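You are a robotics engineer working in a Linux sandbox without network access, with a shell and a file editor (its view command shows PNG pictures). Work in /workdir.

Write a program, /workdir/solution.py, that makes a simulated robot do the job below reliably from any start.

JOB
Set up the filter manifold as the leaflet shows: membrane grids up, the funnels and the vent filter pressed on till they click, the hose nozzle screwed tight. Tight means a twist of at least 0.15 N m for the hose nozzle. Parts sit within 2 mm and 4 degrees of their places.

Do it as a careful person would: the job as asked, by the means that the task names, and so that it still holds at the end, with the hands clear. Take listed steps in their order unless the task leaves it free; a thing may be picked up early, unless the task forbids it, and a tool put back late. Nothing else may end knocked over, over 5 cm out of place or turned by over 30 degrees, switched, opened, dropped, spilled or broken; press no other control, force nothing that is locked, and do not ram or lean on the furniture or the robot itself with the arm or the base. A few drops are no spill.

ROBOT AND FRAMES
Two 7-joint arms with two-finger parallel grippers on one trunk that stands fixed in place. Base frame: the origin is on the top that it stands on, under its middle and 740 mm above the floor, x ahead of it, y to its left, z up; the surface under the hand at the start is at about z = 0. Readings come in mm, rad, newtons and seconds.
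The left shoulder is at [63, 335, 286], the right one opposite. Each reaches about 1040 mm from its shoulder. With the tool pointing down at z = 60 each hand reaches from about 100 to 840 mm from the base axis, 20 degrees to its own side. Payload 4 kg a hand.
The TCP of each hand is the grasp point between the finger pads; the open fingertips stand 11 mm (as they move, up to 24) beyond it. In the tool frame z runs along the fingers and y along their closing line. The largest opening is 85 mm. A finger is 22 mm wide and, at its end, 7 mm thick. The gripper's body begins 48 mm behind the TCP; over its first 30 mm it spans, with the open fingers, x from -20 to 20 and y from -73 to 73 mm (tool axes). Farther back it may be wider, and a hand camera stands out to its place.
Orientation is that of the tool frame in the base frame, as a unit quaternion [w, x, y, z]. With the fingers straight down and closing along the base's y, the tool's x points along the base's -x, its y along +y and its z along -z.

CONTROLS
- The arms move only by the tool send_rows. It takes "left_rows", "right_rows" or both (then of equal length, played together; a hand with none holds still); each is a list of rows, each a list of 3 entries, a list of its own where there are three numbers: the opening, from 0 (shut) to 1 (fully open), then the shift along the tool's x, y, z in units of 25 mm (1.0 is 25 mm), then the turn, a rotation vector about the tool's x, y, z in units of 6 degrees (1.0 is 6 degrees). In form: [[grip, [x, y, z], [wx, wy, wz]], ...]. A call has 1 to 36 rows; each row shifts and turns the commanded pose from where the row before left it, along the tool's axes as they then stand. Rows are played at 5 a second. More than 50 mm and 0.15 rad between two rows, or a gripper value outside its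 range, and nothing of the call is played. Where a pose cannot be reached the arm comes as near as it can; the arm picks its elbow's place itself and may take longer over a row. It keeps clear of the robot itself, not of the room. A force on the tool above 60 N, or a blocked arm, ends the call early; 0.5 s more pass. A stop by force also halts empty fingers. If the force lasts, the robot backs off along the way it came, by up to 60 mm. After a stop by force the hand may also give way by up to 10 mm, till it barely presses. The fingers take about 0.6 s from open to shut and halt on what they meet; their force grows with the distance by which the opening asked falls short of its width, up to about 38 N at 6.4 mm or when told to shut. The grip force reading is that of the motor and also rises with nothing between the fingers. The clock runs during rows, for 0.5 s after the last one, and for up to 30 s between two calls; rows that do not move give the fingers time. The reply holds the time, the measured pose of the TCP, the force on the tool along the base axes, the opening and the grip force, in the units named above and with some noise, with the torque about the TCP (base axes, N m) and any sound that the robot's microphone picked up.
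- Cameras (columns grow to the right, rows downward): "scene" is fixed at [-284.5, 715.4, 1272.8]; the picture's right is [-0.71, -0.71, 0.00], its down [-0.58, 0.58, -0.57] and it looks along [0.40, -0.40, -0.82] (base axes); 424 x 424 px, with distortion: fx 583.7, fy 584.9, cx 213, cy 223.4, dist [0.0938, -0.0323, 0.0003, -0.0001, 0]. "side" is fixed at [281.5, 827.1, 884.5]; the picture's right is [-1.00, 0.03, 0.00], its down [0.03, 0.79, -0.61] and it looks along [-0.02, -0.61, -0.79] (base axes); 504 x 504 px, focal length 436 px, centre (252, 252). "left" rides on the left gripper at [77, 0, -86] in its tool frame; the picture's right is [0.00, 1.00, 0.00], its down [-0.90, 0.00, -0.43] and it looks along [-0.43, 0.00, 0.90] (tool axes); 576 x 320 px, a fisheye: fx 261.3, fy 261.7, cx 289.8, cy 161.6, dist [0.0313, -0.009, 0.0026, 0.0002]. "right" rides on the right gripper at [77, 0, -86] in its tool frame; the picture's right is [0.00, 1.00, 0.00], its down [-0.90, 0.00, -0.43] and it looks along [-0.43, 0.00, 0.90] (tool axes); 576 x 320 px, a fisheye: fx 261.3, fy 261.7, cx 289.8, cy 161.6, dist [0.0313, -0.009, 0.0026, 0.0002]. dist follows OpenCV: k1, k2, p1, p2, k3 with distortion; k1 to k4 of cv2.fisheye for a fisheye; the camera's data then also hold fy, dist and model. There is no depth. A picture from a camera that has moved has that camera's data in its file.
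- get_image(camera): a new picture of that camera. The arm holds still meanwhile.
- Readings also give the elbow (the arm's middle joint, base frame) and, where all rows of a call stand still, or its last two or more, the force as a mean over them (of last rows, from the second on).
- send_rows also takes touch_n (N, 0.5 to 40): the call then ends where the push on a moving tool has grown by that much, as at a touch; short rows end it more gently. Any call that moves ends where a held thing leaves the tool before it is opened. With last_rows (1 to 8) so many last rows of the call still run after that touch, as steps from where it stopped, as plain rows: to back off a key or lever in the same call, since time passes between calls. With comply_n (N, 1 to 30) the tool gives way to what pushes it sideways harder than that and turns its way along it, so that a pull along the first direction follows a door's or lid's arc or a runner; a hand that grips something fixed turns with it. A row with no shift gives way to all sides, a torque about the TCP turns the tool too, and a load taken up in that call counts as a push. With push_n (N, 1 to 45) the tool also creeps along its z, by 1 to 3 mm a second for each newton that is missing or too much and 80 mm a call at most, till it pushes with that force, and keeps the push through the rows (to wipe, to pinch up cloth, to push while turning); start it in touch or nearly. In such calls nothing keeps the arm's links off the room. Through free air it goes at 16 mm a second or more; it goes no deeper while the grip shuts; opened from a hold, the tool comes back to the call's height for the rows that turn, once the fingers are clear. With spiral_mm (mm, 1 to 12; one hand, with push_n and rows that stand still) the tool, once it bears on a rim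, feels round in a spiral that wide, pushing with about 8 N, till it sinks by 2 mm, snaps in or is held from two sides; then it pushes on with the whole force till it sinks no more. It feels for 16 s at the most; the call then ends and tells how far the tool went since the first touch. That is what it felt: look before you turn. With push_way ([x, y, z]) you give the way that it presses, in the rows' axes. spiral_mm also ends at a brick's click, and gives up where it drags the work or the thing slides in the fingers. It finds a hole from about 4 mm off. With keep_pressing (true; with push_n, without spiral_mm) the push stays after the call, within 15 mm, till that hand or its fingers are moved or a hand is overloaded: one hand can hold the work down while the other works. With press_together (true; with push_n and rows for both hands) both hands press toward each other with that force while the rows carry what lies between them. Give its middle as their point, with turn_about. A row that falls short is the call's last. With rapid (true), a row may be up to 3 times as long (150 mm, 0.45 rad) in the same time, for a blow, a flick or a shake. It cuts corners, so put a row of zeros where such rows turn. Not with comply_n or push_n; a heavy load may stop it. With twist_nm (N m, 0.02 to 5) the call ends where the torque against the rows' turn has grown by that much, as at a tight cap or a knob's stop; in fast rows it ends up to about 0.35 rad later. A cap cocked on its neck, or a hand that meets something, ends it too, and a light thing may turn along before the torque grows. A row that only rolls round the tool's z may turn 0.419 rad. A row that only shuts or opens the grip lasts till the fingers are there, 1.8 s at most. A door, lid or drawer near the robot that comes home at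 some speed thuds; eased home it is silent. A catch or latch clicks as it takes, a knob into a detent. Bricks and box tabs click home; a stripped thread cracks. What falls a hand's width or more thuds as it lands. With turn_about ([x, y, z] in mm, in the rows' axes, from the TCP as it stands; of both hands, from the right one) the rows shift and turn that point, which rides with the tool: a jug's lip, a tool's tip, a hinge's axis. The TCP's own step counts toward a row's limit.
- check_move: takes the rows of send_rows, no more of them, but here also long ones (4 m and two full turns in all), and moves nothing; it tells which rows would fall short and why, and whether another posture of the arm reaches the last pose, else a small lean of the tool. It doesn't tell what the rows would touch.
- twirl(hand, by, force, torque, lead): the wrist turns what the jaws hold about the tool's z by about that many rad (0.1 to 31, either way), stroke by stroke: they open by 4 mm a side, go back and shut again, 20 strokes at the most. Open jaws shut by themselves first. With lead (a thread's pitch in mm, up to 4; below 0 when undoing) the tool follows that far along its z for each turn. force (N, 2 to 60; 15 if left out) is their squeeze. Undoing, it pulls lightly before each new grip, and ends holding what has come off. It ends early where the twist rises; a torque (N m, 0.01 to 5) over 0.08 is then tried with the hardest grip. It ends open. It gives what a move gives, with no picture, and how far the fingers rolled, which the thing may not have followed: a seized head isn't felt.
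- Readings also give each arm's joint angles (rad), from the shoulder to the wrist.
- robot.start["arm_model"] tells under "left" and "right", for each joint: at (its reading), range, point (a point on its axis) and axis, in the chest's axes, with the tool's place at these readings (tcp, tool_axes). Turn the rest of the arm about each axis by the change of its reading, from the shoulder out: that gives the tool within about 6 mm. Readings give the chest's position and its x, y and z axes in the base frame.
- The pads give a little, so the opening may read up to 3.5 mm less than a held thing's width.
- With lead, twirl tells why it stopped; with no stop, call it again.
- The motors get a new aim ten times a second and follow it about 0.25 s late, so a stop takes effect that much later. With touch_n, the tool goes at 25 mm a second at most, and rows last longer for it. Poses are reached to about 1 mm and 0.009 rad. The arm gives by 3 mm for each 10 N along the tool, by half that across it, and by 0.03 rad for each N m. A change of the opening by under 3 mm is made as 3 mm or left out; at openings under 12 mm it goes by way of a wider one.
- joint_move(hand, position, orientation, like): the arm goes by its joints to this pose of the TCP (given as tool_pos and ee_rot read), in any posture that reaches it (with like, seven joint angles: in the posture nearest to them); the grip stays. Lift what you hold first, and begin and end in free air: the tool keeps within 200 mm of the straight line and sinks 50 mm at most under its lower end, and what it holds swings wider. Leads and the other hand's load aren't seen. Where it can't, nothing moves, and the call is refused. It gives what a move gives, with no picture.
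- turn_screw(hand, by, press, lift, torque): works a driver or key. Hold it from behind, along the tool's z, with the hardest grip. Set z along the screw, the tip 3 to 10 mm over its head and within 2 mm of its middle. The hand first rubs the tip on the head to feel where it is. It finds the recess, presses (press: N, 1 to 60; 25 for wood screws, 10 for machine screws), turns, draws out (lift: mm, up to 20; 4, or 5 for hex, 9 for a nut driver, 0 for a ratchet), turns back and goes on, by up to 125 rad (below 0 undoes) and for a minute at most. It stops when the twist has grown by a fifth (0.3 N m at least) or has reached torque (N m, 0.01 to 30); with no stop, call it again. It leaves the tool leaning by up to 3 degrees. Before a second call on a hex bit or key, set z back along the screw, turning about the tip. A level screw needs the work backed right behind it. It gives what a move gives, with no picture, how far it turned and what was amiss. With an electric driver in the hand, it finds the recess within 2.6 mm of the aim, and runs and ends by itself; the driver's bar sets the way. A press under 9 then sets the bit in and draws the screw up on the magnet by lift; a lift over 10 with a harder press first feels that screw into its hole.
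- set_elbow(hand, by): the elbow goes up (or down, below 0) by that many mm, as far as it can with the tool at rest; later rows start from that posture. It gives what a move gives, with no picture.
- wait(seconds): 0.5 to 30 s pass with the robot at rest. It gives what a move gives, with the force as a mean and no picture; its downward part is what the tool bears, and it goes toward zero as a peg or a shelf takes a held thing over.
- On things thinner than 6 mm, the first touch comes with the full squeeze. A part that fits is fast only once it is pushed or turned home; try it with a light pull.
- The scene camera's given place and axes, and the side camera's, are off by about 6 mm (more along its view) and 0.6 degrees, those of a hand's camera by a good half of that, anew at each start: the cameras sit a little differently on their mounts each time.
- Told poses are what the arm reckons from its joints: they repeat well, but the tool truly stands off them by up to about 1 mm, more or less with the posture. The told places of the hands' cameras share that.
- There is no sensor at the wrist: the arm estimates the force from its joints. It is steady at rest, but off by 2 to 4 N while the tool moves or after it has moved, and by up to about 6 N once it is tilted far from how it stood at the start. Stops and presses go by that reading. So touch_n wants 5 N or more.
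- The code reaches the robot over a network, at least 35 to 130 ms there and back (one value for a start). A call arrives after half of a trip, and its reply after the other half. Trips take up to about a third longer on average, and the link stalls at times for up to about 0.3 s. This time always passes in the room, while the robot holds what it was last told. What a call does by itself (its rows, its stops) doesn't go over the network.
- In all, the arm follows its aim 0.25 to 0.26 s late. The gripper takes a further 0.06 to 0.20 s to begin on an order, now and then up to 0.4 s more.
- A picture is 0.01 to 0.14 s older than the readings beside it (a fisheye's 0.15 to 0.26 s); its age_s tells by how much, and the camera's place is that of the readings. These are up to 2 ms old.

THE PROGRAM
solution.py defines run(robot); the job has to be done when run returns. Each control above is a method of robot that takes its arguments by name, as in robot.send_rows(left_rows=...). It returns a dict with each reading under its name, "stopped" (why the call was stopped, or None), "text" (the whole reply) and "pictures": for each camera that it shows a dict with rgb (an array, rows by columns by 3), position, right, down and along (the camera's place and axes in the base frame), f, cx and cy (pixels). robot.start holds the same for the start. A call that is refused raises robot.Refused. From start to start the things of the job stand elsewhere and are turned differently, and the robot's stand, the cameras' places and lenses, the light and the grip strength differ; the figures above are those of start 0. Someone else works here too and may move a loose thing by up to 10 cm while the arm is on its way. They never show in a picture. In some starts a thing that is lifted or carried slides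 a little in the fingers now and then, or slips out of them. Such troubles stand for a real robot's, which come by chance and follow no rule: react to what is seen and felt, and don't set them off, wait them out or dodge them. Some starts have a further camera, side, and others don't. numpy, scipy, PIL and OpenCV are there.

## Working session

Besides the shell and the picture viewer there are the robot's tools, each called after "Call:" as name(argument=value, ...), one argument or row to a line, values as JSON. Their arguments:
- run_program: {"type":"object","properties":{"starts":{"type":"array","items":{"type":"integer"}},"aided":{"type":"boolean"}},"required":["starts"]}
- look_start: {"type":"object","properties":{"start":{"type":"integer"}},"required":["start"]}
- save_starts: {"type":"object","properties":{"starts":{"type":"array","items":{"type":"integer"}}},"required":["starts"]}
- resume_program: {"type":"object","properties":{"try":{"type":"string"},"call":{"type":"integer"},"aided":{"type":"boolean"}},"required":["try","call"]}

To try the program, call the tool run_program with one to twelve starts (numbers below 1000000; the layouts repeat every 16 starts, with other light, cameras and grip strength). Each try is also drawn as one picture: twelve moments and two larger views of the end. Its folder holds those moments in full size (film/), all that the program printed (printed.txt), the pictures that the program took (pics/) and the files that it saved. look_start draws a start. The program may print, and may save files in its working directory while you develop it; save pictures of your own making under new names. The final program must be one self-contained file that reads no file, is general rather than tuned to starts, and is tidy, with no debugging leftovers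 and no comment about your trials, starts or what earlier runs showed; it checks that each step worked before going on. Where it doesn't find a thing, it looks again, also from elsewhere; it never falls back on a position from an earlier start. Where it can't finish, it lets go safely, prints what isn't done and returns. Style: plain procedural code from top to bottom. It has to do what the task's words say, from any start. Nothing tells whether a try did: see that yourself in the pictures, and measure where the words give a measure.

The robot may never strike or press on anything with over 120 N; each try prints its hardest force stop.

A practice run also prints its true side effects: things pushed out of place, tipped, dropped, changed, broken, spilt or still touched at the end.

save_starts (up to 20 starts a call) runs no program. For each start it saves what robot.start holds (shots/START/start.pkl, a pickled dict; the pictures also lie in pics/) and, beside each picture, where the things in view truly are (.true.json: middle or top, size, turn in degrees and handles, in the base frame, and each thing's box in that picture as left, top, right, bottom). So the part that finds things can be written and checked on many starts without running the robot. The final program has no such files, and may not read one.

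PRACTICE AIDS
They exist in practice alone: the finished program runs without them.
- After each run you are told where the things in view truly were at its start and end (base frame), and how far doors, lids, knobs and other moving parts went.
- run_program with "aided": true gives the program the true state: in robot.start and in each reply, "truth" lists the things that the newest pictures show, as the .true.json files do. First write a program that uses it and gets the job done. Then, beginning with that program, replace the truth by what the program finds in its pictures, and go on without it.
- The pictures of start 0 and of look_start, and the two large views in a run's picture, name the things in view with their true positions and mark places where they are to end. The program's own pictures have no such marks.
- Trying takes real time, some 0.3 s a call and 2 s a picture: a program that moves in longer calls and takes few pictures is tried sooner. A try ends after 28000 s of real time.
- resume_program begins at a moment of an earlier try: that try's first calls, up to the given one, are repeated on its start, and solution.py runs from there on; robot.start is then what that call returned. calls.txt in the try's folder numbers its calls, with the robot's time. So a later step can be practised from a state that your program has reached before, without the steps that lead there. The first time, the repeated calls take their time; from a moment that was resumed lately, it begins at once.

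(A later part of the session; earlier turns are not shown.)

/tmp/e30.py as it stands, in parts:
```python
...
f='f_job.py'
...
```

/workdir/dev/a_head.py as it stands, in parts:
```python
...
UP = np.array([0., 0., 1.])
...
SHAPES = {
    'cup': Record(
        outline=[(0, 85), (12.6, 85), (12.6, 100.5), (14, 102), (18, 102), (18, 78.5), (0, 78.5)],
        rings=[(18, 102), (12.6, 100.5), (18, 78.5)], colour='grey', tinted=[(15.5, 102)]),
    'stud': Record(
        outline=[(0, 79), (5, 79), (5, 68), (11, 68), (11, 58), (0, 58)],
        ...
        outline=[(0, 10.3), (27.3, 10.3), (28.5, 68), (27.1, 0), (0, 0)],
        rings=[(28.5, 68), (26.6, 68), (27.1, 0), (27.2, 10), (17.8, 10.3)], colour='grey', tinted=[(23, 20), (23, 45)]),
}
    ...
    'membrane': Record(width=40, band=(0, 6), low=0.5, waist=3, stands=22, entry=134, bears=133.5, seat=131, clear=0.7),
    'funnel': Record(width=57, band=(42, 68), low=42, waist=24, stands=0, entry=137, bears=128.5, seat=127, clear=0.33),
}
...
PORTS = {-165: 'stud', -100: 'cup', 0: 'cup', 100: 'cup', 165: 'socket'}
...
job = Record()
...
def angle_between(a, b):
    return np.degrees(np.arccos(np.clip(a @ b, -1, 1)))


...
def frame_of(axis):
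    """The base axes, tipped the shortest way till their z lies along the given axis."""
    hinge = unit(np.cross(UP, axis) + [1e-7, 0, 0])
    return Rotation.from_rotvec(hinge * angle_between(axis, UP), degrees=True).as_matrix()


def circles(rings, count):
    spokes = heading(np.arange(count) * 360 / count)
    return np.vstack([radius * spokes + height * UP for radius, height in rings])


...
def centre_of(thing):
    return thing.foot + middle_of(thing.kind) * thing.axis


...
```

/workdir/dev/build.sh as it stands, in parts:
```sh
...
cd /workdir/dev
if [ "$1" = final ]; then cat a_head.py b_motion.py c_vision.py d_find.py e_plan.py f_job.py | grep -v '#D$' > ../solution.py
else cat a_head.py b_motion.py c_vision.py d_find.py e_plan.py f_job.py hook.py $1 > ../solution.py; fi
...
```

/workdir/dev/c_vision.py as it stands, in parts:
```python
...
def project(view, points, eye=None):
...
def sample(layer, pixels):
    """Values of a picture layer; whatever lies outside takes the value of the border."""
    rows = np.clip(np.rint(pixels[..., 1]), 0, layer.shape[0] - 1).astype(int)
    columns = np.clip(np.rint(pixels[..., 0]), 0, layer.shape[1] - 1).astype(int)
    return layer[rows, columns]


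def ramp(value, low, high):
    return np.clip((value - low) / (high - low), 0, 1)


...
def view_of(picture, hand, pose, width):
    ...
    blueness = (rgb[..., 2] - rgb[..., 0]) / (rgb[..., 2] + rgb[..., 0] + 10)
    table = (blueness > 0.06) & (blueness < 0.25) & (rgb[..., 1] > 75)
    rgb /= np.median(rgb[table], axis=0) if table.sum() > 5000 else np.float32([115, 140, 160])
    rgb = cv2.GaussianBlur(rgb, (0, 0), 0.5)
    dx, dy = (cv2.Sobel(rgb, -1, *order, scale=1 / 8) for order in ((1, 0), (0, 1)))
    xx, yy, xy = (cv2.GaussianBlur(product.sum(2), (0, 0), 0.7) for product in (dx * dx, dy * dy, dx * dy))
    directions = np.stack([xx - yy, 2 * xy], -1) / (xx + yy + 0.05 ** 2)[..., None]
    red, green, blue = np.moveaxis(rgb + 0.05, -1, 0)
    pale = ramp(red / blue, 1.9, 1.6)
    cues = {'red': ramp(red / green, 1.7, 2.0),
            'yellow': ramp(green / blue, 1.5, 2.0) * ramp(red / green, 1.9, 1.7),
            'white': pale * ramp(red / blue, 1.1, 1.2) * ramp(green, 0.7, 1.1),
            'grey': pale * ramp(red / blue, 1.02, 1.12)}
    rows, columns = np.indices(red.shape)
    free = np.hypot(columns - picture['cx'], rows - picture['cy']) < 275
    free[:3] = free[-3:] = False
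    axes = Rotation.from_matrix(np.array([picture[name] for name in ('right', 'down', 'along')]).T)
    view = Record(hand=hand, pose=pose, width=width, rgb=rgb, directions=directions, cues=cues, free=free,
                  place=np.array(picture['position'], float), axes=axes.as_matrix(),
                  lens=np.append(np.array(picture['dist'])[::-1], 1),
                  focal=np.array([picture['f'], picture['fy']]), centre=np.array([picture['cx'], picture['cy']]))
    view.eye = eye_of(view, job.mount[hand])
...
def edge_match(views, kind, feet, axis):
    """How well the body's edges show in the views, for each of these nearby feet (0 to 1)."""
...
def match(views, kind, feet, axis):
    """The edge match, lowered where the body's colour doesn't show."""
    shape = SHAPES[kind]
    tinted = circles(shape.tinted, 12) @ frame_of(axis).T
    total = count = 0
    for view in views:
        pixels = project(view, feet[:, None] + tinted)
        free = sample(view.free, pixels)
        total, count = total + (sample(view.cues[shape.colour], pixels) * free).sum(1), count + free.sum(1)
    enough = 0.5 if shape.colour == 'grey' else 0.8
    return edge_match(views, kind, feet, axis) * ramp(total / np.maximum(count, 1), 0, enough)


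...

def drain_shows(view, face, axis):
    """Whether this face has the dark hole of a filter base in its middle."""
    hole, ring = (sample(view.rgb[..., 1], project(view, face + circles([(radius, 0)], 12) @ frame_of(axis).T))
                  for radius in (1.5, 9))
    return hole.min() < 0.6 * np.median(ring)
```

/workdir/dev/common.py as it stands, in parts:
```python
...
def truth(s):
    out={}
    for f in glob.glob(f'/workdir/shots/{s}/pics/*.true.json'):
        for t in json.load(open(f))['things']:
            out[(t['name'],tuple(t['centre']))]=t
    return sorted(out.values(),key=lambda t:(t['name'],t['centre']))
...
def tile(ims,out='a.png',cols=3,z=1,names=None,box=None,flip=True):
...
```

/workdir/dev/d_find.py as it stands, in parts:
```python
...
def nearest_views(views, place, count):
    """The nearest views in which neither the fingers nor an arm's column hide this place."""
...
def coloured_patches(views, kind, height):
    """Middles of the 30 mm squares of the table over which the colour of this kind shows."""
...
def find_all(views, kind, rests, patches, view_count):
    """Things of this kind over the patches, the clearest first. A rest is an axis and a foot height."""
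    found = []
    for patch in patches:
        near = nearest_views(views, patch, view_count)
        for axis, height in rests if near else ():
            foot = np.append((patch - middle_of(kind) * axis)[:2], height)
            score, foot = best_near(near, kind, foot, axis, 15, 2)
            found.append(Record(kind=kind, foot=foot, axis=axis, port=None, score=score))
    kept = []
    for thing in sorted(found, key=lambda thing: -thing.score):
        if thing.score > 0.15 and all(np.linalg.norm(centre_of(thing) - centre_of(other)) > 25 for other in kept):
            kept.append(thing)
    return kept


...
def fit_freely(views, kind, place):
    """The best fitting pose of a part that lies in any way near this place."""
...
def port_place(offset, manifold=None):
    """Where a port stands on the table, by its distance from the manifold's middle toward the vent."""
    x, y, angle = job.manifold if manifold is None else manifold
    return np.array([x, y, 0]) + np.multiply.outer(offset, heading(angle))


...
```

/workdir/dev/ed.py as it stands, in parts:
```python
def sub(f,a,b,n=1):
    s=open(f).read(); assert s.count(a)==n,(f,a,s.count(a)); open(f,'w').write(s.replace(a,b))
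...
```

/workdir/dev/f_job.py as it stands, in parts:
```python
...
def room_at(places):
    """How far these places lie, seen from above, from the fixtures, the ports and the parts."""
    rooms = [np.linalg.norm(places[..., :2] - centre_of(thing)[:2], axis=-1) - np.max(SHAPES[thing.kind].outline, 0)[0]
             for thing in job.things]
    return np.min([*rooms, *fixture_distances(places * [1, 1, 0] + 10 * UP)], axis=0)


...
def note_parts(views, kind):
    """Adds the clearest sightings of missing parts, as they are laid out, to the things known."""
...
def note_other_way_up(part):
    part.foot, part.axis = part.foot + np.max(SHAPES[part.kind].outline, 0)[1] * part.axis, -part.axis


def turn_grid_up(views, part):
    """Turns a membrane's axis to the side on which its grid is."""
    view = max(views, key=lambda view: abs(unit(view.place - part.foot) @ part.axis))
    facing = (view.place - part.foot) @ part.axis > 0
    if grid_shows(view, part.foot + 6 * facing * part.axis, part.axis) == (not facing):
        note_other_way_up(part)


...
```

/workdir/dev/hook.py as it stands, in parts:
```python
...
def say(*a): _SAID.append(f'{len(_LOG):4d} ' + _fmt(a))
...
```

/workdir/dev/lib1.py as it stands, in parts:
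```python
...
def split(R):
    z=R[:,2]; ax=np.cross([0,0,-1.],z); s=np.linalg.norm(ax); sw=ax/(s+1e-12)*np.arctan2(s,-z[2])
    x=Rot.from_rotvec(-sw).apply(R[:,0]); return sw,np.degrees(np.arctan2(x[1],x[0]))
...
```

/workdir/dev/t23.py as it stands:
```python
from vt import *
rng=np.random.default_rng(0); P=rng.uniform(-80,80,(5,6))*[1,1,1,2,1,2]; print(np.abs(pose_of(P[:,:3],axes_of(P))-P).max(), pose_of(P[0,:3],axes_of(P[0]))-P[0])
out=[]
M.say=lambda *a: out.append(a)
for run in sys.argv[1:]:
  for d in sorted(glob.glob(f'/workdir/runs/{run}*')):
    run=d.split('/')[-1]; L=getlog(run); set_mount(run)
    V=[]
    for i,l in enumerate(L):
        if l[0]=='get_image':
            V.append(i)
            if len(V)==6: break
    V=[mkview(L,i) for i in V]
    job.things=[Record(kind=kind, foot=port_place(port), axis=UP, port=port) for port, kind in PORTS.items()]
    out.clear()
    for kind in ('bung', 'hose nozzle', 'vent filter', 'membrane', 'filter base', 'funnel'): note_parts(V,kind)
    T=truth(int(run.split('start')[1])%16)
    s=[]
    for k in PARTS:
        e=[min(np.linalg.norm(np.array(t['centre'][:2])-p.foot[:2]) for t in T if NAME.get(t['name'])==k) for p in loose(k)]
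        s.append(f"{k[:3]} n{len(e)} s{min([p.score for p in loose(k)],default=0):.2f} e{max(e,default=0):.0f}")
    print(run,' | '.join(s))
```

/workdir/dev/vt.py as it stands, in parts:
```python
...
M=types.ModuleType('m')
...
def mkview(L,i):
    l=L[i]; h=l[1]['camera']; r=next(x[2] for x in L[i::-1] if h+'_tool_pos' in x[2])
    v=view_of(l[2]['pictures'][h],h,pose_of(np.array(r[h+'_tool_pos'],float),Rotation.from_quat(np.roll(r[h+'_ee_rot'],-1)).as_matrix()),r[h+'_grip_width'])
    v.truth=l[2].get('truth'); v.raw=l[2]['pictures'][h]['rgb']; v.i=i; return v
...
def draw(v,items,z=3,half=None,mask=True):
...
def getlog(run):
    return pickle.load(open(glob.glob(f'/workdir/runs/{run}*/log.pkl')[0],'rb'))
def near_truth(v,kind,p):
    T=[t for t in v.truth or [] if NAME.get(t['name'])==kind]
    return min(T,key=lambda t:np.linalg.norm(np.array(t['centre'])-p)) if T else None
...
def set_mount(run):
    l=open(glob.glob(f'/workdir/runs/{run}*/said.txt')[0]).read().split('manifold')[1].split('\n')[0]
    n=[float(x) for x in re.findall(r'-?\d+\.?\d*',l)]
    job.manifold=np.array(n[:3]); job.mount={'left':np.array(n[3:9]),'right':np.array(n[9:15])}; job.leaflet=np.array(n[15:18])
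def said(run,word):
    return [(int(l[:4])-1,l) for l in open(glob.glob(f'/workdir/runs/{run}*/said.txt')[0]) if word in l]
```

View /workdir/v/a.png

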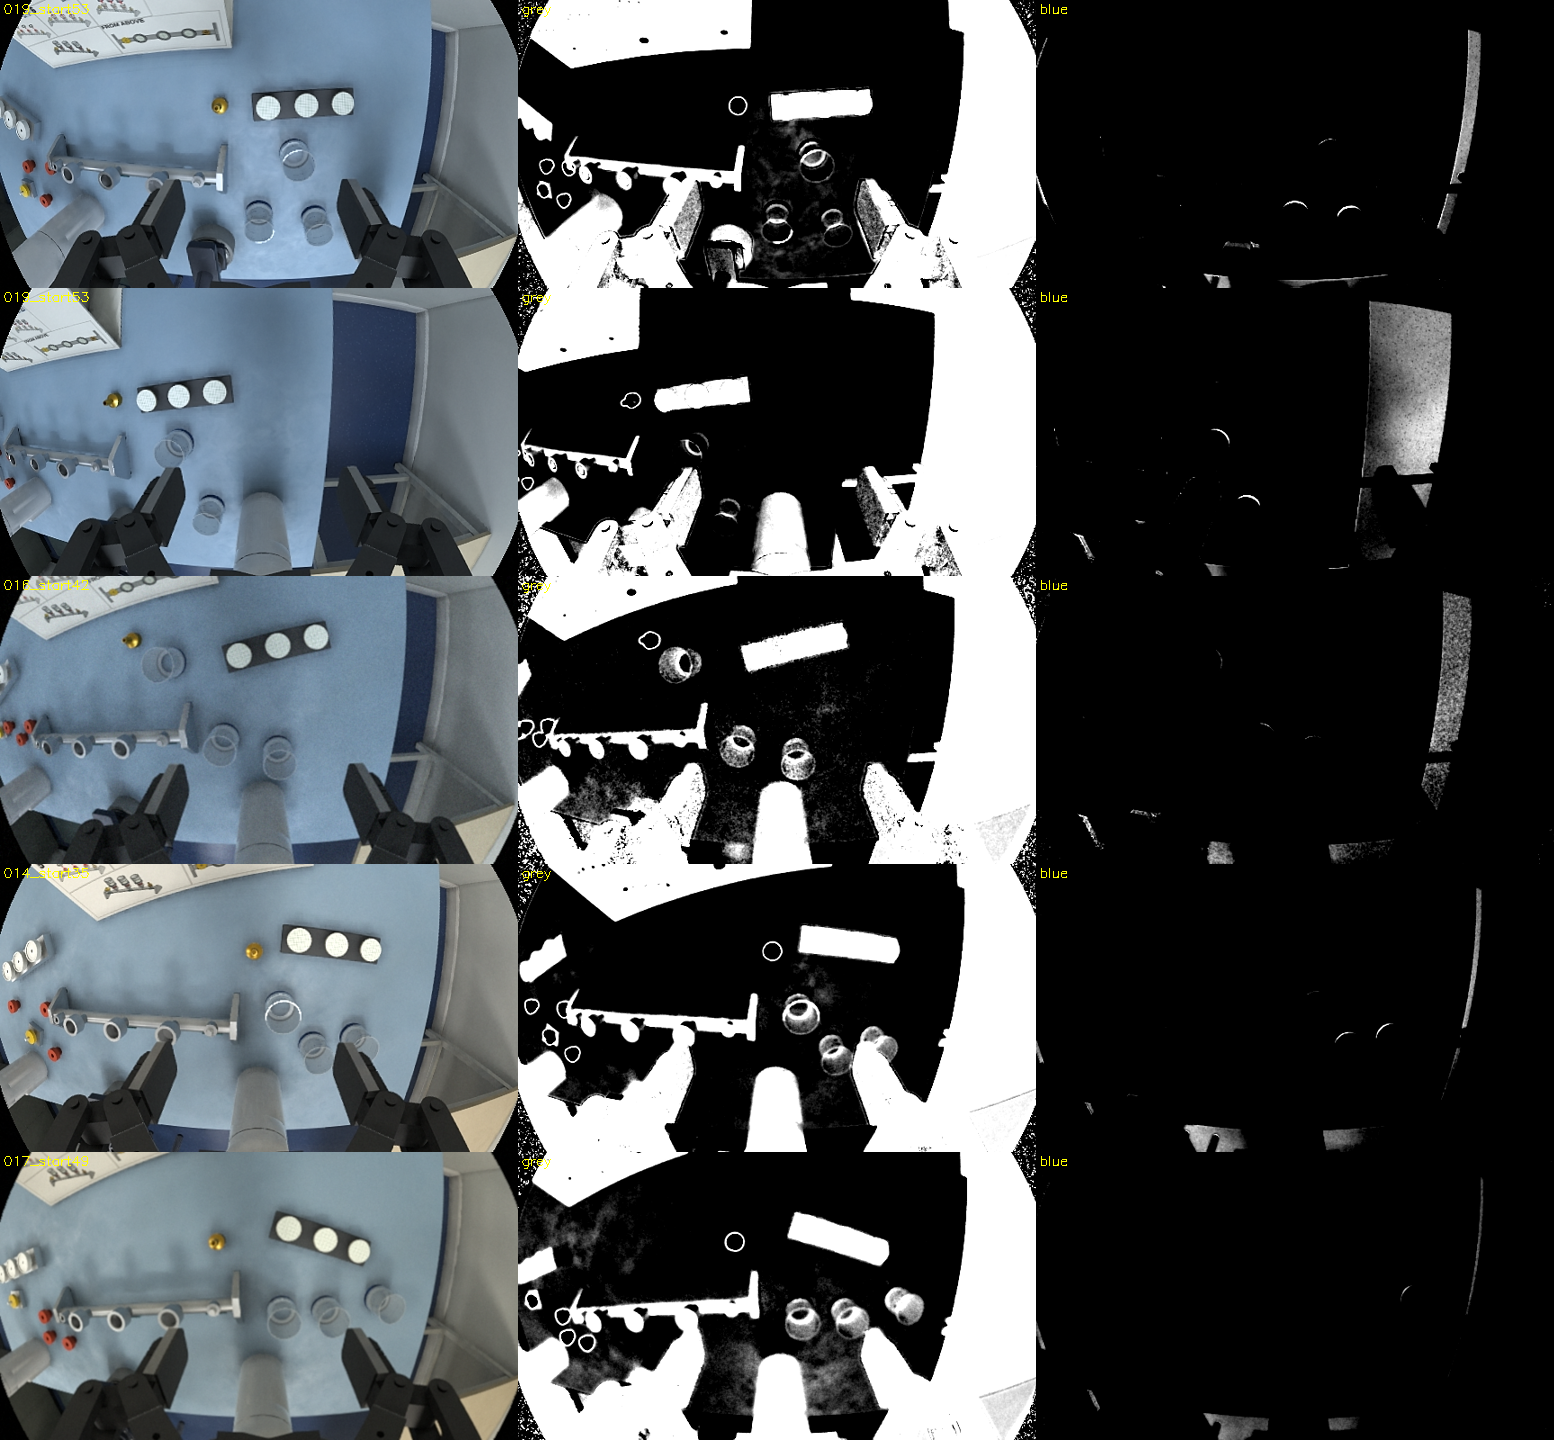

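```bash
cd /workdir/dev; export OMP_NUM_THREADS=1 OPENBLAS_NUM_THREADS=1; cat > t31.py <<'EOF'
from vt import *
M.say=lambda *a: None
SHAPES['funnel'].colour='clear'
def addcue(v):
    e=np.linalg.norm(v.directions,axis=2)
    v.cues['clear']=ramp(cv2.GaussianBlur(e,(0,0),4),0.05,0.15)*(1-v.cues['white'])*(1-v.cues['red'])*(1-v.cues['yellow'])
    return v
for run in sys.argv[1:]:
  for d in sorted(glob.glob(f'/workdir/runs/{run}*')):
    run=d.split('/')[-1]
    try: L=getlog(run); set_mount(run)
    except Exception as e: continue
    if len(job.leaflet)<3: continue
    V=[addcue(mkview(L,i)) for i in [i for i,l in enumerate(L) if l[0]=='get_image'][:6]]
    job.things=[Record(kind=kind, foot=port_place(port), axis=UP, port=port) for port, kind in PORTS.items()]
    for kind in ('bung', 'hose nozzle', 'vent filter', 'membrane', 'filter base'): note_parts(V,kind)
    T=[t for t in truth(int(run.split('start')[1])%16) if 'funnel' in t['name']]
    t0=time.time()
    P=coloured_patches(V,'funnel',32); P=P[room_at(P)>0]
    F=[f for f in find_all(V,'funnel',[(UP,0)],P,3) if room_at(centre_of(f))>14]
    e=[min(np.linalg.norm(np.array(t['centre'][:2])-p.foot[:2]) for t in T) for p in F]
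    print(run,len(P),'true',[round(f.score,2) for f,x in zip(F,e) if x<8],'false',[(round(f.score,2),int(x)) for f,x in zip(F,e) if x>=8][:3],round(time.time()-t0,1))
EOF
(python3 t31.py 014 015 019 > /tmp/a.txt &  python3 t31.py 016 017 013 012 > /tmp/b.txt; wait); cat /tmp/a.txt /tmp/b.txt | sed 's/np.float[0-9]*//g'
```

```text
014_start33 603 true [(0.64), (0.59), (0.58)] false [((0.36), 586), ((0.33), 301), ((0.26), 902)] 12.4
014_start34 771 true [(0.53), (0.44), (0.42)] false [((0.34), 145), ((0.24), 411), ((0.23), 386)] 16.4
014_start35 583 true [(0.66), (0.57), (0.49)] false [((0.34), 321), ((0.33), 608), ((0.24), 753)] 11.6
014_start36 833 true [(0.63), (0.59), (0.54)] false [((0.33), 487), ((0.32), 484), ((0.3), 221)] 16.8
014_start37 832 true [(0.54), (0.54), (0.5)] false [((0.33), 110), ((0.29), 301), ((0.26), 111)] 16.1
014_start38 651 true [(0.59), (0.57), (0.53)] false [((0.36), 397), ((0.34), 394), ((0.34), 152)] 13.4
014_start39 639 true [(0.59), (0.54), (0.52)] false [((0.32), 298), ((0.27), 451), ((0.26), 157)] 14.4
014_start40 650 true [(0.65), (0.64), (0.63)] false [((0.34), 257), ((0.28), 253), ((0.26), 278)] 14.8
019_start53 635 true [(0.65), (0.59), (0.58)] false [((0.34), 107), ((0.27), 110), ((0.21), 57)] 14.7
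016_start42 782 true [(0.63), (0.59), (0.59)] false [((0.31), 264), ((0.31), 489), ((0.28), 250)] 16.9
016_start43 766 true [(0.55), (0.55), (0.49)] false [((0.35), 229), ((0.33), 507), ((0.33), 957)] 16.1
016_start44 584 true [(0.57), (0.53), (0.51)] false [((0.38), 371), ((0.35), 697), ((0.29), 902)] 11.9
016_start45 842 true [(0.65), (0.59), (0.55)] false [((0.35), 226), ((0.26), 852), ((0.25), 177)] 18.3
017_start48 879 true [(0.59), (0.46), (0.44)] false [((0.34), 188), ((0.28), 391), ((0.28), 536)] 17.6
017_start49 647 true [(0.57), (0.55), (0.5)] false [((0.32), 301), ((0.32), 585), ((0.31), 588)] 13.7
017_start50 636 true [(0.58), (0.51), (0.45)] false [((0.34), 302), ((0.31), 144), ((0.23), 374)] 14.2
017_start51 617 true [(0.59), (0.58), (0.49)] false [((0.3), 611), ((0.2), 407), ((0.19), 644)] 13.4
013_start32 803 true [(0.61), (0.53), (0.49)] false [((0.36), 184), ((0.32), 384), ((0.31), 387)] 17.2
013_start41 783 true [(0.5), (0.5), (0.45)] false [((0.33), 270), ((0.26), 285), ((0.26), 318)] 16.7
```

```bash
cd /workdir/dev; export OMP_NUM_THREADS=1 OPENBLAS_NUM_THREADS=1; cat > t32.py <<'EOF'
from vt import *
M.say=lambda *a: None
SHAPES['funnel'].colour='clear'
def addcue(v):
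    e=np.linalg.norm(v.directions,axis=2); r,g,b=np.moveaxis(v.rgb+.05,-1,0)
    v.cues['clear']=ramp(cv2.GaussianBlur(e,(0,0),4),0.05,0.15)*ramp(r/b,0.8,0.9)*ramp(r/b,1.3,1.2)*ramp(g,0.55,0.7)
    return v
ims=[];names=[]
for run in sys.argv[1:]:
  for d in sorted(glob.glob(f'/workdir/runs/{run}*')):
    run=d.split('/')[-1]
    try: L=getlog(run); set_mount(run)
    except Exception as e: continue
    if len(job.leaflet)<3: continue
    V=[addcue(mkview(L,i)) for i in [i for i,l in enumerate(L) if l[0]=='get_image'][:6]]
    job.things=[Record(kind=kind, foot=port_place(port), axis=UP, port=port) for port, kind in PORTS.items()]
    for kind in ('bung', 'hose nozzle', 'vent filter', 'membrane', 'filter base'): note_parts(V,kind)
    T=[t for t in truth(int(run.split('start')[1])%16) if 'funnel' in t['name']]
    t0=time.time()
    P=coloured_patches(V,'funnel',32); P=P[room_at(P)>0]
    F=[f for f in find_all(V,'funnel',[(UP,0)],P,3) if room_at(centre_of(f))>14]
    e=[min(np.linalg.norm(np.array(t['centre'][:2])-p.foot[:2]) for t in T) for p in F]
    print(run,len(P),'true',[round(float(f.score),2) for f,x in zip(F,e) if x<8],'false',[(round(float(f.score),2),f.foot[:2].astype(int).tolist(),len(nearest_views(V,f.foot+32*UP,3))) for f,x in zip(F,e) if x>=8][:2],round(time.time()-t0,1))
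    for f in [f for f,x in zip(F,e) if x>=8][:1]+[f for f,x in zip(F,e) if x<8][-1:]:
        for v in nearest_views(V,f.foot+32*UP,1): ims.append(draw(v,[('funnel',f.foot,UP)],z=2,half=80)); names.append(f'{run[-2:]} {f.score:.2f}')
tile(ims,out=f'a{sys.argv[1]}.png',cols=6,names=names,flip=False)
EOF
(python3 t32.py 014 019 > /tmp/a.txt &  python3 t32.py 016 017 013 > /tmp/b.txt; wait); cat /tmp/a.txt /tmp/b.txt; python3 -c "
import cv2,numpy as np
cv2.imwrite('/workdir/v/a.png',np.vstack([cv2.imread('/workdir/v/a014.png'),cv2.imread('/workdir/v/a016.png')]))"
```

```text
014_start33 459 true [0.64, 0.59, 0.58] false [(0.34, [-30, 172], 1), (0.24, [-40, 504], 1)] 9.9
014_start34 545 true [0.53, 0.44, 0.42] false [(0.24, [-22, -178], 1), (0.24, [-42, 304], 1)] 13.1
014_start35 462 true [0.66, 0.57, 0.49] false [(0.32, [-30, 178], 1), (0.24, [-22, -178], 1)] 10.5
014_start36 601 true [0.63, 0.59, 0.54] false [(0.26, [-42, 276], 1), (0.24, [-22, -170], 1)] 13.8
014_start37 625 true [0.54, 0.54, 0.5] false [(0.29, [-30, 174], 1), (0.26, [-30, -178], 1)] 14.4
014_start38 489 true [0.59, 0.57, 0.53] false [(0.35, [-56, 162], 1), (0.34, [-26, 172], 1)] 11.0
014_start39 451 true [0.59, 0.54, 0.52] false [(0.32, [-30, 172], 1), (0.24, [-38, 340], 1)] 9.8
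014_start40 470 true [0.65, 0.64, 0.63] false [(0.26, [-42, -488], 1), (0.22, [-40, 256], 1)] 10.6
019_start53 536 true [0.65, 0.59, 0.58] false [(0.28, [-28, -178], 1), (0.21, [28, -106], 2)] 12.4
016_start42 576 true [0.63, 0.59, 0.59] false [(0.31, [-26, 174], 1), (0.3, [-54, -230], 0)] 12.8
016_start43 574 true [0.55, 0.55, 0.49] false [(0.31, [-28, 168], 1), (0.25, [-20, -176], 1)] 12.5
016_start44 502 true [0.57, 0.53, 0.51] false [(0.38, [-30, -172], 1), (0.35, [-26, 174], 1)] 10.5
016_start45 641 true [0.65, 0.59, 0.55] false [(0.35, [-28, 172], 1), (0.23, [-42, 282], 1)] 14.0
017_start48 664 true [0.6, 0.5, 0.49] false [(0.35, [-52, 160], 1), (0.32, [-28, 172], 1)] 15.4
017_start49 530 true [0.57, 0.55, 0.5] false [(0.32, [-24, 174], 1), (0.26, [-44, -656], 0)] 11.5
017_start50 500 true [0.58, 0.51, 0.45] false [(0.34, [-30, 184], 1), (0.26, [-28, -176], 1)] 11.2
017_start51 469 true [0.59, 0.58, 0.49] false [(0.32, [-32, 180], 1), (0.19, [18, 236], 1)] 10.6
013_start32 621 true [0.61, 0.53, 0.49] false [(0.32, [-26, 170], 1), (0.27, [-30, -178], 1)] 13.6
013_start41 641 true [0.52, 0.52, 0.5] false [(0.29, [-32, -180], 1), (0.26, [140, -144], 3)] 14.4
```

View /workdir/v/a.png

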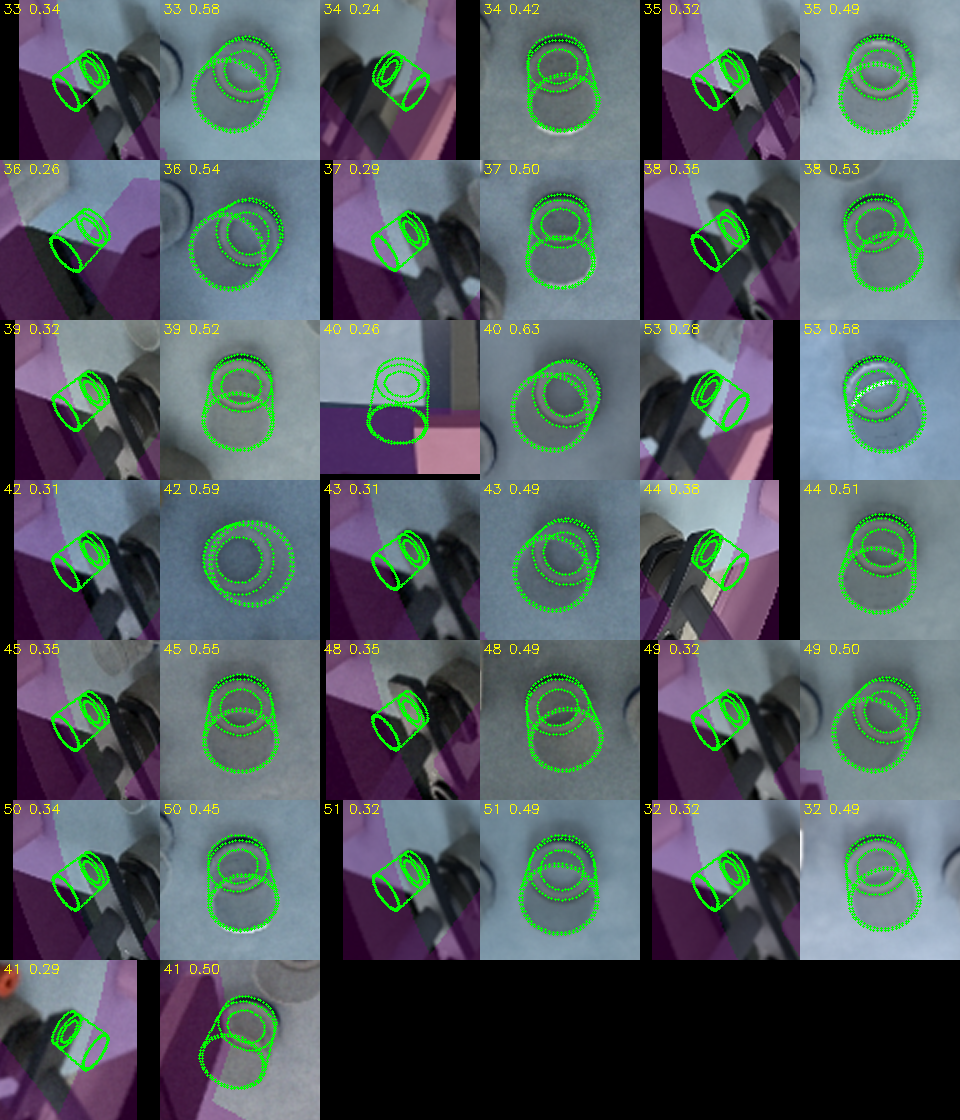

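```bash
cd /workdir/dev; export OMP_NUM_THREADS=1 OPENBLAS_NUM_THREADS=1; cat > t33.py <<'EOF'
from vt import *
ims=[];names=[]
for run,k in (('019_start53',3),('016_start42',4),('014_start34',4),('017_start48',4),('019_start53',-30)):
    L=getlog(run); set_mount(run)
    I=[i for i,l in enumerate(L) if l[0]=='get_image']
    v=mkview(L,I[k]); r,g,b=np.moveaxis(v.rgb+.05,-1,0)
    e=np.linalg.norm(cv2.GaussianBlur(v.directions,(0,0),1),axis=2)
    e=cv2.GaussianBlur(e,(0,0),4)
    ims+=[v.raw, 255*ramp(e,0,.3), 255*ramp(e,0.08,0.16)*ramp(r/b,0.8,0.9)*ramp(r/b,1.3,1.2)*ramp(g,0.45,0.6)]; names+=[run,'e','clear']
    print(np.percentile(e[v.free],[10,30,50]))
tile(ims,cols=3,names=names,flip=False,z=0.8)
EOF
python3 t33.py
```

```text
[0.01 0.04 0.15]
[0.05 0.07 0.12]
[0.06 0.07 0.1 ]
[0.07 0.09 0.13]
[0.02 0.02 0.08]
```

View /workdir/v/a.png

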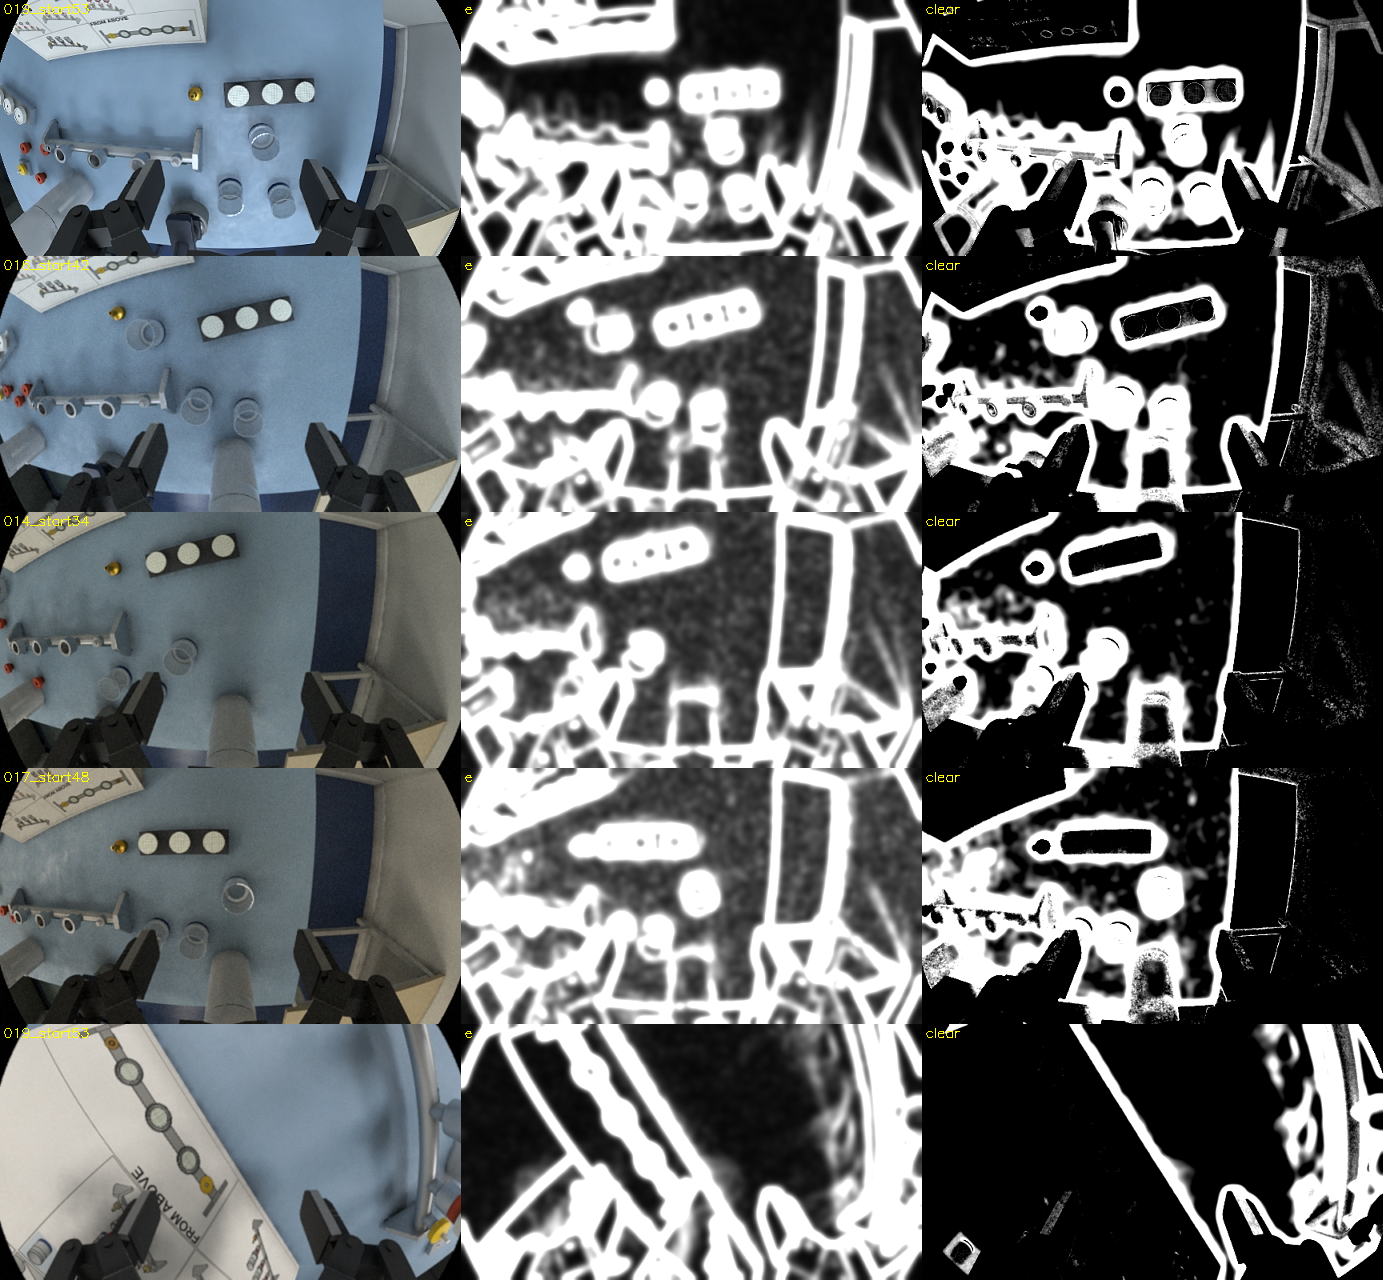

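```bash
cat > /tmp/e31.py <<'EOF'
from ed import *
sub('a_head.py',"colour='grey', tinted=[(23, 20), (23, 45)]),","colour='clear', tinted=[(25, 8), (25, 60)]),")
sub('a_head.py',"seat=127, clear=0.33)","seat=127, clear=0.37)")
sub('c_vision.py',"""    pale = ramp(red / blue, 1.9, 1.6)
""","""    pale = ramp(red / blue, 1.9, 1.6)
    lined = cv2.GaussianBlur(np.linalg.norm(cv2.GaussianBlur(directions, (0, 0), 1), axis=2), (0, 0), 4)
""")
sub('c_vision.py',"""            'grey': pale * ramp(red / blue, 1.02, 1.12)}
""","""            'grey': pale * ramp(red / blue, 1.02, 1.12),
            'clear': ramp(lined, 0.12, 0.24) * ramp(red / blue, 1.3, 1.2) * ramp(green, 0.45, 0.6)}
""")
sub('c_vision.py',"enough = 0.5 if shape.colour == 'grey' else 0.8","enough = 0.5 if shape.colour in ('grey', 'clear') else 0.8")
sub('c_vision.py','''def drain_shows(''','''def ring_shows(views, foot, axis):
    """Whether a funnel's blue ring shows at this end of it rather than at the other."""
    ends = foot + circles([(27.5, 5), (27.5, 63)], 48) @ frame_of(axis).T
    colours = np.stack([sample(view.rgb, project(view, ends)) + 0.05 for view in views], 1)
    free = np.stack([sample(view.free, project(view, ends)) for view in views], 1)
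    blueness = ramp(colours[..., 0] / colours[..., 2], 0.95, 0.6) * free
    say('  ring', blueness[:48].sum(), blueness[48:].sum())  #D
    return blueness[:48].sum() >= blueness[48:].sum()


def drain_shows(''')
sub('d_find.py',"""            found.append(Record(kind=kind, foot=foot, axis=axis, port=None, score=score))
""","""            score *= (len(near) / view_count) ** 0.25
            found.append(Record(kind=kind, foot=foot, axis=axis, port=None, score=score))
""")
sub('f_job.py',"""        turn_grid_up(views, part)
    lowest""","""        turn_grid_up(views, part)
    if kind == 'funnel' and not ring_shows(views, part.foot, part.axis):
        note_other_way_up(part)
    lowest""")
EOF
cd /workdir/dev && PYTHONPATH=. python3 /tmp/e31.py; export OMP_NUM_THREADS=1 OPENBLAS_NUM_THREADS=1; cat > t34.py <<'EOF'
from vt import *
out=[]
M.say=lambda *a: out.append(a)
for run in sys.argv[1:]:
  for d in sorted(glob.glob(f'/workdir/runs/{run}*')):
    run=d.split('/')[-1]
    try: L=getlog(run); set_mount(run)
    except Exception as e: continue
    S=[]
    for i,l in said(run,'sight funnel'):
        v=mkview(L,i); n=[float(x) for x in re.findall(r'-?\d+\.?\d*',l)]; f=np.array(n[1:4])
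        if abs(f[2])>1: continue
        out.clear(); ring_shows([v],f,UP)
        S.append(f"{match([v],'funnel',f[None],UP)[0]:.2f}/{edge_match([v],'funnel',f[None],UP)[0]:.2f} r{out[0][1]:.0f}:{out[0][2]:.0f}")
    print(run,S)
    for i,l in said(run,'examine funnel')[:6]:
        I=[j for j in range(i+1) if L[j][0]=='get_image'][-2:]; V=[mkview(L,j) for j in I]
        n=[float(x) for x in re.findall(r'-?\d+\.?\d*',l)]; p=fit_freely(V,'funnel',np.array(n[1:4]))
        t=near_truth(V[-1],'funnel',centre_of(p)); out.clear(); ring_shows(V,p.foot,p.axis)
        print('   ex',i,round(p.score,2),round(edge_match(V,'funnel',p.foot[None],p.axis)[0],2),'tilt',round(angle_between(p.axis,UP)),t and t['tilt'],'err',t and np.linalg.norm(centre_of(p)-t['centre']).round(),np.round(out[0][1:],1))
EOF
(python3 t34.py 014 019 > /tmp/a.txt &  python3 t34.py 016 017 015 > /tmp/b.txt; wait); cat /tmp/a.txt /tmp/b.txt; (python3 t23.py 014 019 > /tmp/a.txt &  python3 t23.py 016 017 013 > /tmp/b.txt; wait); cat /tmp/a.txt /tmp/b.txt
```

```text
014_start33 ['0.74/0.74 r10:0', '0.69/0.69 r16:0']
014_start34 ['0.70/0.70 r7:0', '0.70/0.70 r8:0', '0.64/0.64 r7:0']
014_start35 ['0.70/0.70 r13:0', '0.68/0.68 r14:0', '0.63/0.63 r16:0']
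014_start36 ['0.79/0.79 r1:0', '0.62/0.62 r15:0']
014_start37 ['0.73/0.73 r10:0', '0.61/0.61 r11:0', '0.61/0.61 r15:0']
014_start38 ['0.71/0.71 r8:0', '0.66/0.66 r7:0', '0.80/0.80 r0:0']
014_start39 ['0.75/0.75 r9:0', '0.67/0.67 r10:0']
014_start40 ['0.72/0.72 r10:0', '0.69/0.69 r13:0']
019_start53 ['0.66/0.66 r8:0', '0.55/0.55 r8:0']
   ex 523 0.06 0.15 tilt 89 0 err 354.0 [0. 0.]
   ex 530 0.26 0.27 tilt 151 0 err 418.0 [0.  0.3]
   ex 615 0.26 0.3 tilt 136 0 err 82.0 [0. 0.]
   ex 630 0.09 0.15 tilt 89 0 err 274.0 [0. 0.]
   ex 636 0.17 0.18 tilt 79 0 err 358.0 [0.  0.1]
   ex 642 0.25 0.26 tilt 150 0 err 119.0 [0.  0.1]
016_start42 ['0.63/0.63 r10:0', '0.75/0.75 r4:0', '0.60/0.60 r18:0']
016_start43 []
016_start44 []
016_start45 ['0.61/0.61 r9:0', '0.71/0.71 r8:0', '0.75/0.75 r4:0']
   ex 730 0.56 0.56 tilt 90 89 err 1.0 [45.2  0. ]
017_start48 []
017_start49 []
017_start50 []
017_start51 ['0.65/0.65 r13:0', '0.66/0.66 r14:0', '0.62/0.62 r16:0']
   ex 792 0.55 0.55 tilt 179 180 err 2.0 [14.3  5.1]
2.842170943040401e-14 [ 0.  0.  0. -0.  0.  0.]
014_start33 hos n1 s0.59 e1 | ven n1 s0.68 e1 | bun n3 s0.72 e1 | fil n3 s0.67 e1 | mem n3 s0.96 e2 | fun n3 s0.58 e2
014_start34 hos n1 s0.55 e1 | ven n1 s0.65 e0 | bun n3 s0.78 e2 | fil n3 s0.68 e2 | mem n3 s0.95 e1 | fun n3 s0.42 e2
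014_start35 hos n1 s0.60 e1 | ven n1 s0.68 e1 | bun n3 s0.80 e2 | fil n3 s0.71 e2 | mem n3 s0.95 e1 | fun n3 s0.49 e1
014_start36 hos n1 s0.60 e0 | ven n1 s0.71 e0 | bun n3 s0.80 e1 | fil n3 s0.70 e2 | mem n3 s0.97 e1 | fun n3 s0.54 e3
014_start37 hos n1 s0.53 e2 | ven n1 s0.56 e4 | bun n3 s0.69 e2 | fil n3 s0.67 e2 | mem n3 s0.96 e3 | fun n3 s0.50 e2
014_start38 hos n1 s0.54 e1 | ven n1 s0.62 e2 | bun n3 s0.78 e0 | fil n3 s0.65 e2 | mem n3 s0.96 e1 | fun n3 s0.53 e1
014_start39 hos n1 s0.57 e2 | ven n1 s0.62 e1 | bun n3 s0.78 e2 | fil n3 s0.71 e2 | mem n3 s0.96 e2 | fun n3 s0.52 e1
014_start40 hos n1 s0.54 e1 | ven n1 s0.70 e1 | bun n3 s0.83 e1 | fil n3 s0.73 e1 | mem n3 s0.96 e1 | fun n3 s0.63 e1
019_start53 hos n1 s0.58 e1 | ven n1 s0.50 e2 | bun n3 s0.68 e2 | fil n3 s0.70 e3 | mem n3 s0.95 e1 | fun n3 s0.58 e2
2.842170943040401e-14 [ 0.  0.  0. -0.  0.  0.]
016_start42 hos n1 s0.56 e0 | ven n1 s0.64 e1 | bun n3 s0.83 e1 | fil n3 s0.67 e1 | mem n3 s0.96 e1 | fun n3 s0.59 e1
016_start43 hos n1 s0.49 e1 | ven n1 s0.58 e1 | bun n3 s0.78 e2 | fil n3 s0.68 e1 | mem n3 s0.97 e1 | fun n3 s0.49 e1
016_start44 hos n1 s0.61 e0 | ven n1 s0.72 e2 | bun n3 s0.74 e1 | fil n3 s0.66 e2 | mem n3 s0.83 e3 | fun n3 s0.51 e1
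016_start45 hos n1 s0.61 e0 | ven n1 s0.58 e1 | bun n3 s0.75 e1 | fil n3 s0.64 e2 | mem n3 s0.97 e1 | fun n3 s0.55 e2
017_start48 hos n1 s0.50 e0 | ven n1 s0.57 e3 | bun n3 s0.78 e3 | fil n3 s0.62 e2 | mem n3 s0.97 e2 | fun n3 s0.49 e2
017_start49 hos n1 s0.50 e1 | ven n1 s0.70 e1 | bun n3 s0.73 e2 | fil n3 s0.70 e1 | mem n3 s0.96 e2 | fun n3 s0.50 e2
017_start50 hos n1 s0.56 e1 | ven n1 s0.66 e2 | bun n3 s0.78 e1 | fil n3 s0.55 e2 | mem n3 s0.97 e1 | fun n3 s0.45 e1
017_start51 hos n1 s0.59 e2 | ven n1 s0.61 e1 | bun n3 s0.75 e2 | fil n3 s0.71 e1 | mem n3 s0.96 e3 | fun n3 s0.49 e2
013_start32 hos n1 s0.56 e0 | ven n1 s0.67 e3 | bun n3 s0.80 e2 | fil n3 s0.68 e2 | mem n3 s0.97 e2 | fun n3 s0.49 e2
013_start41 hos n1 s0.59 e0 | ven n1 s0.65 e1 | bun n3 s0.65 e1 | fil n3 s0.67 e2 | mem n3 s0.93 e3 | fun n3 s0.43 e1
```

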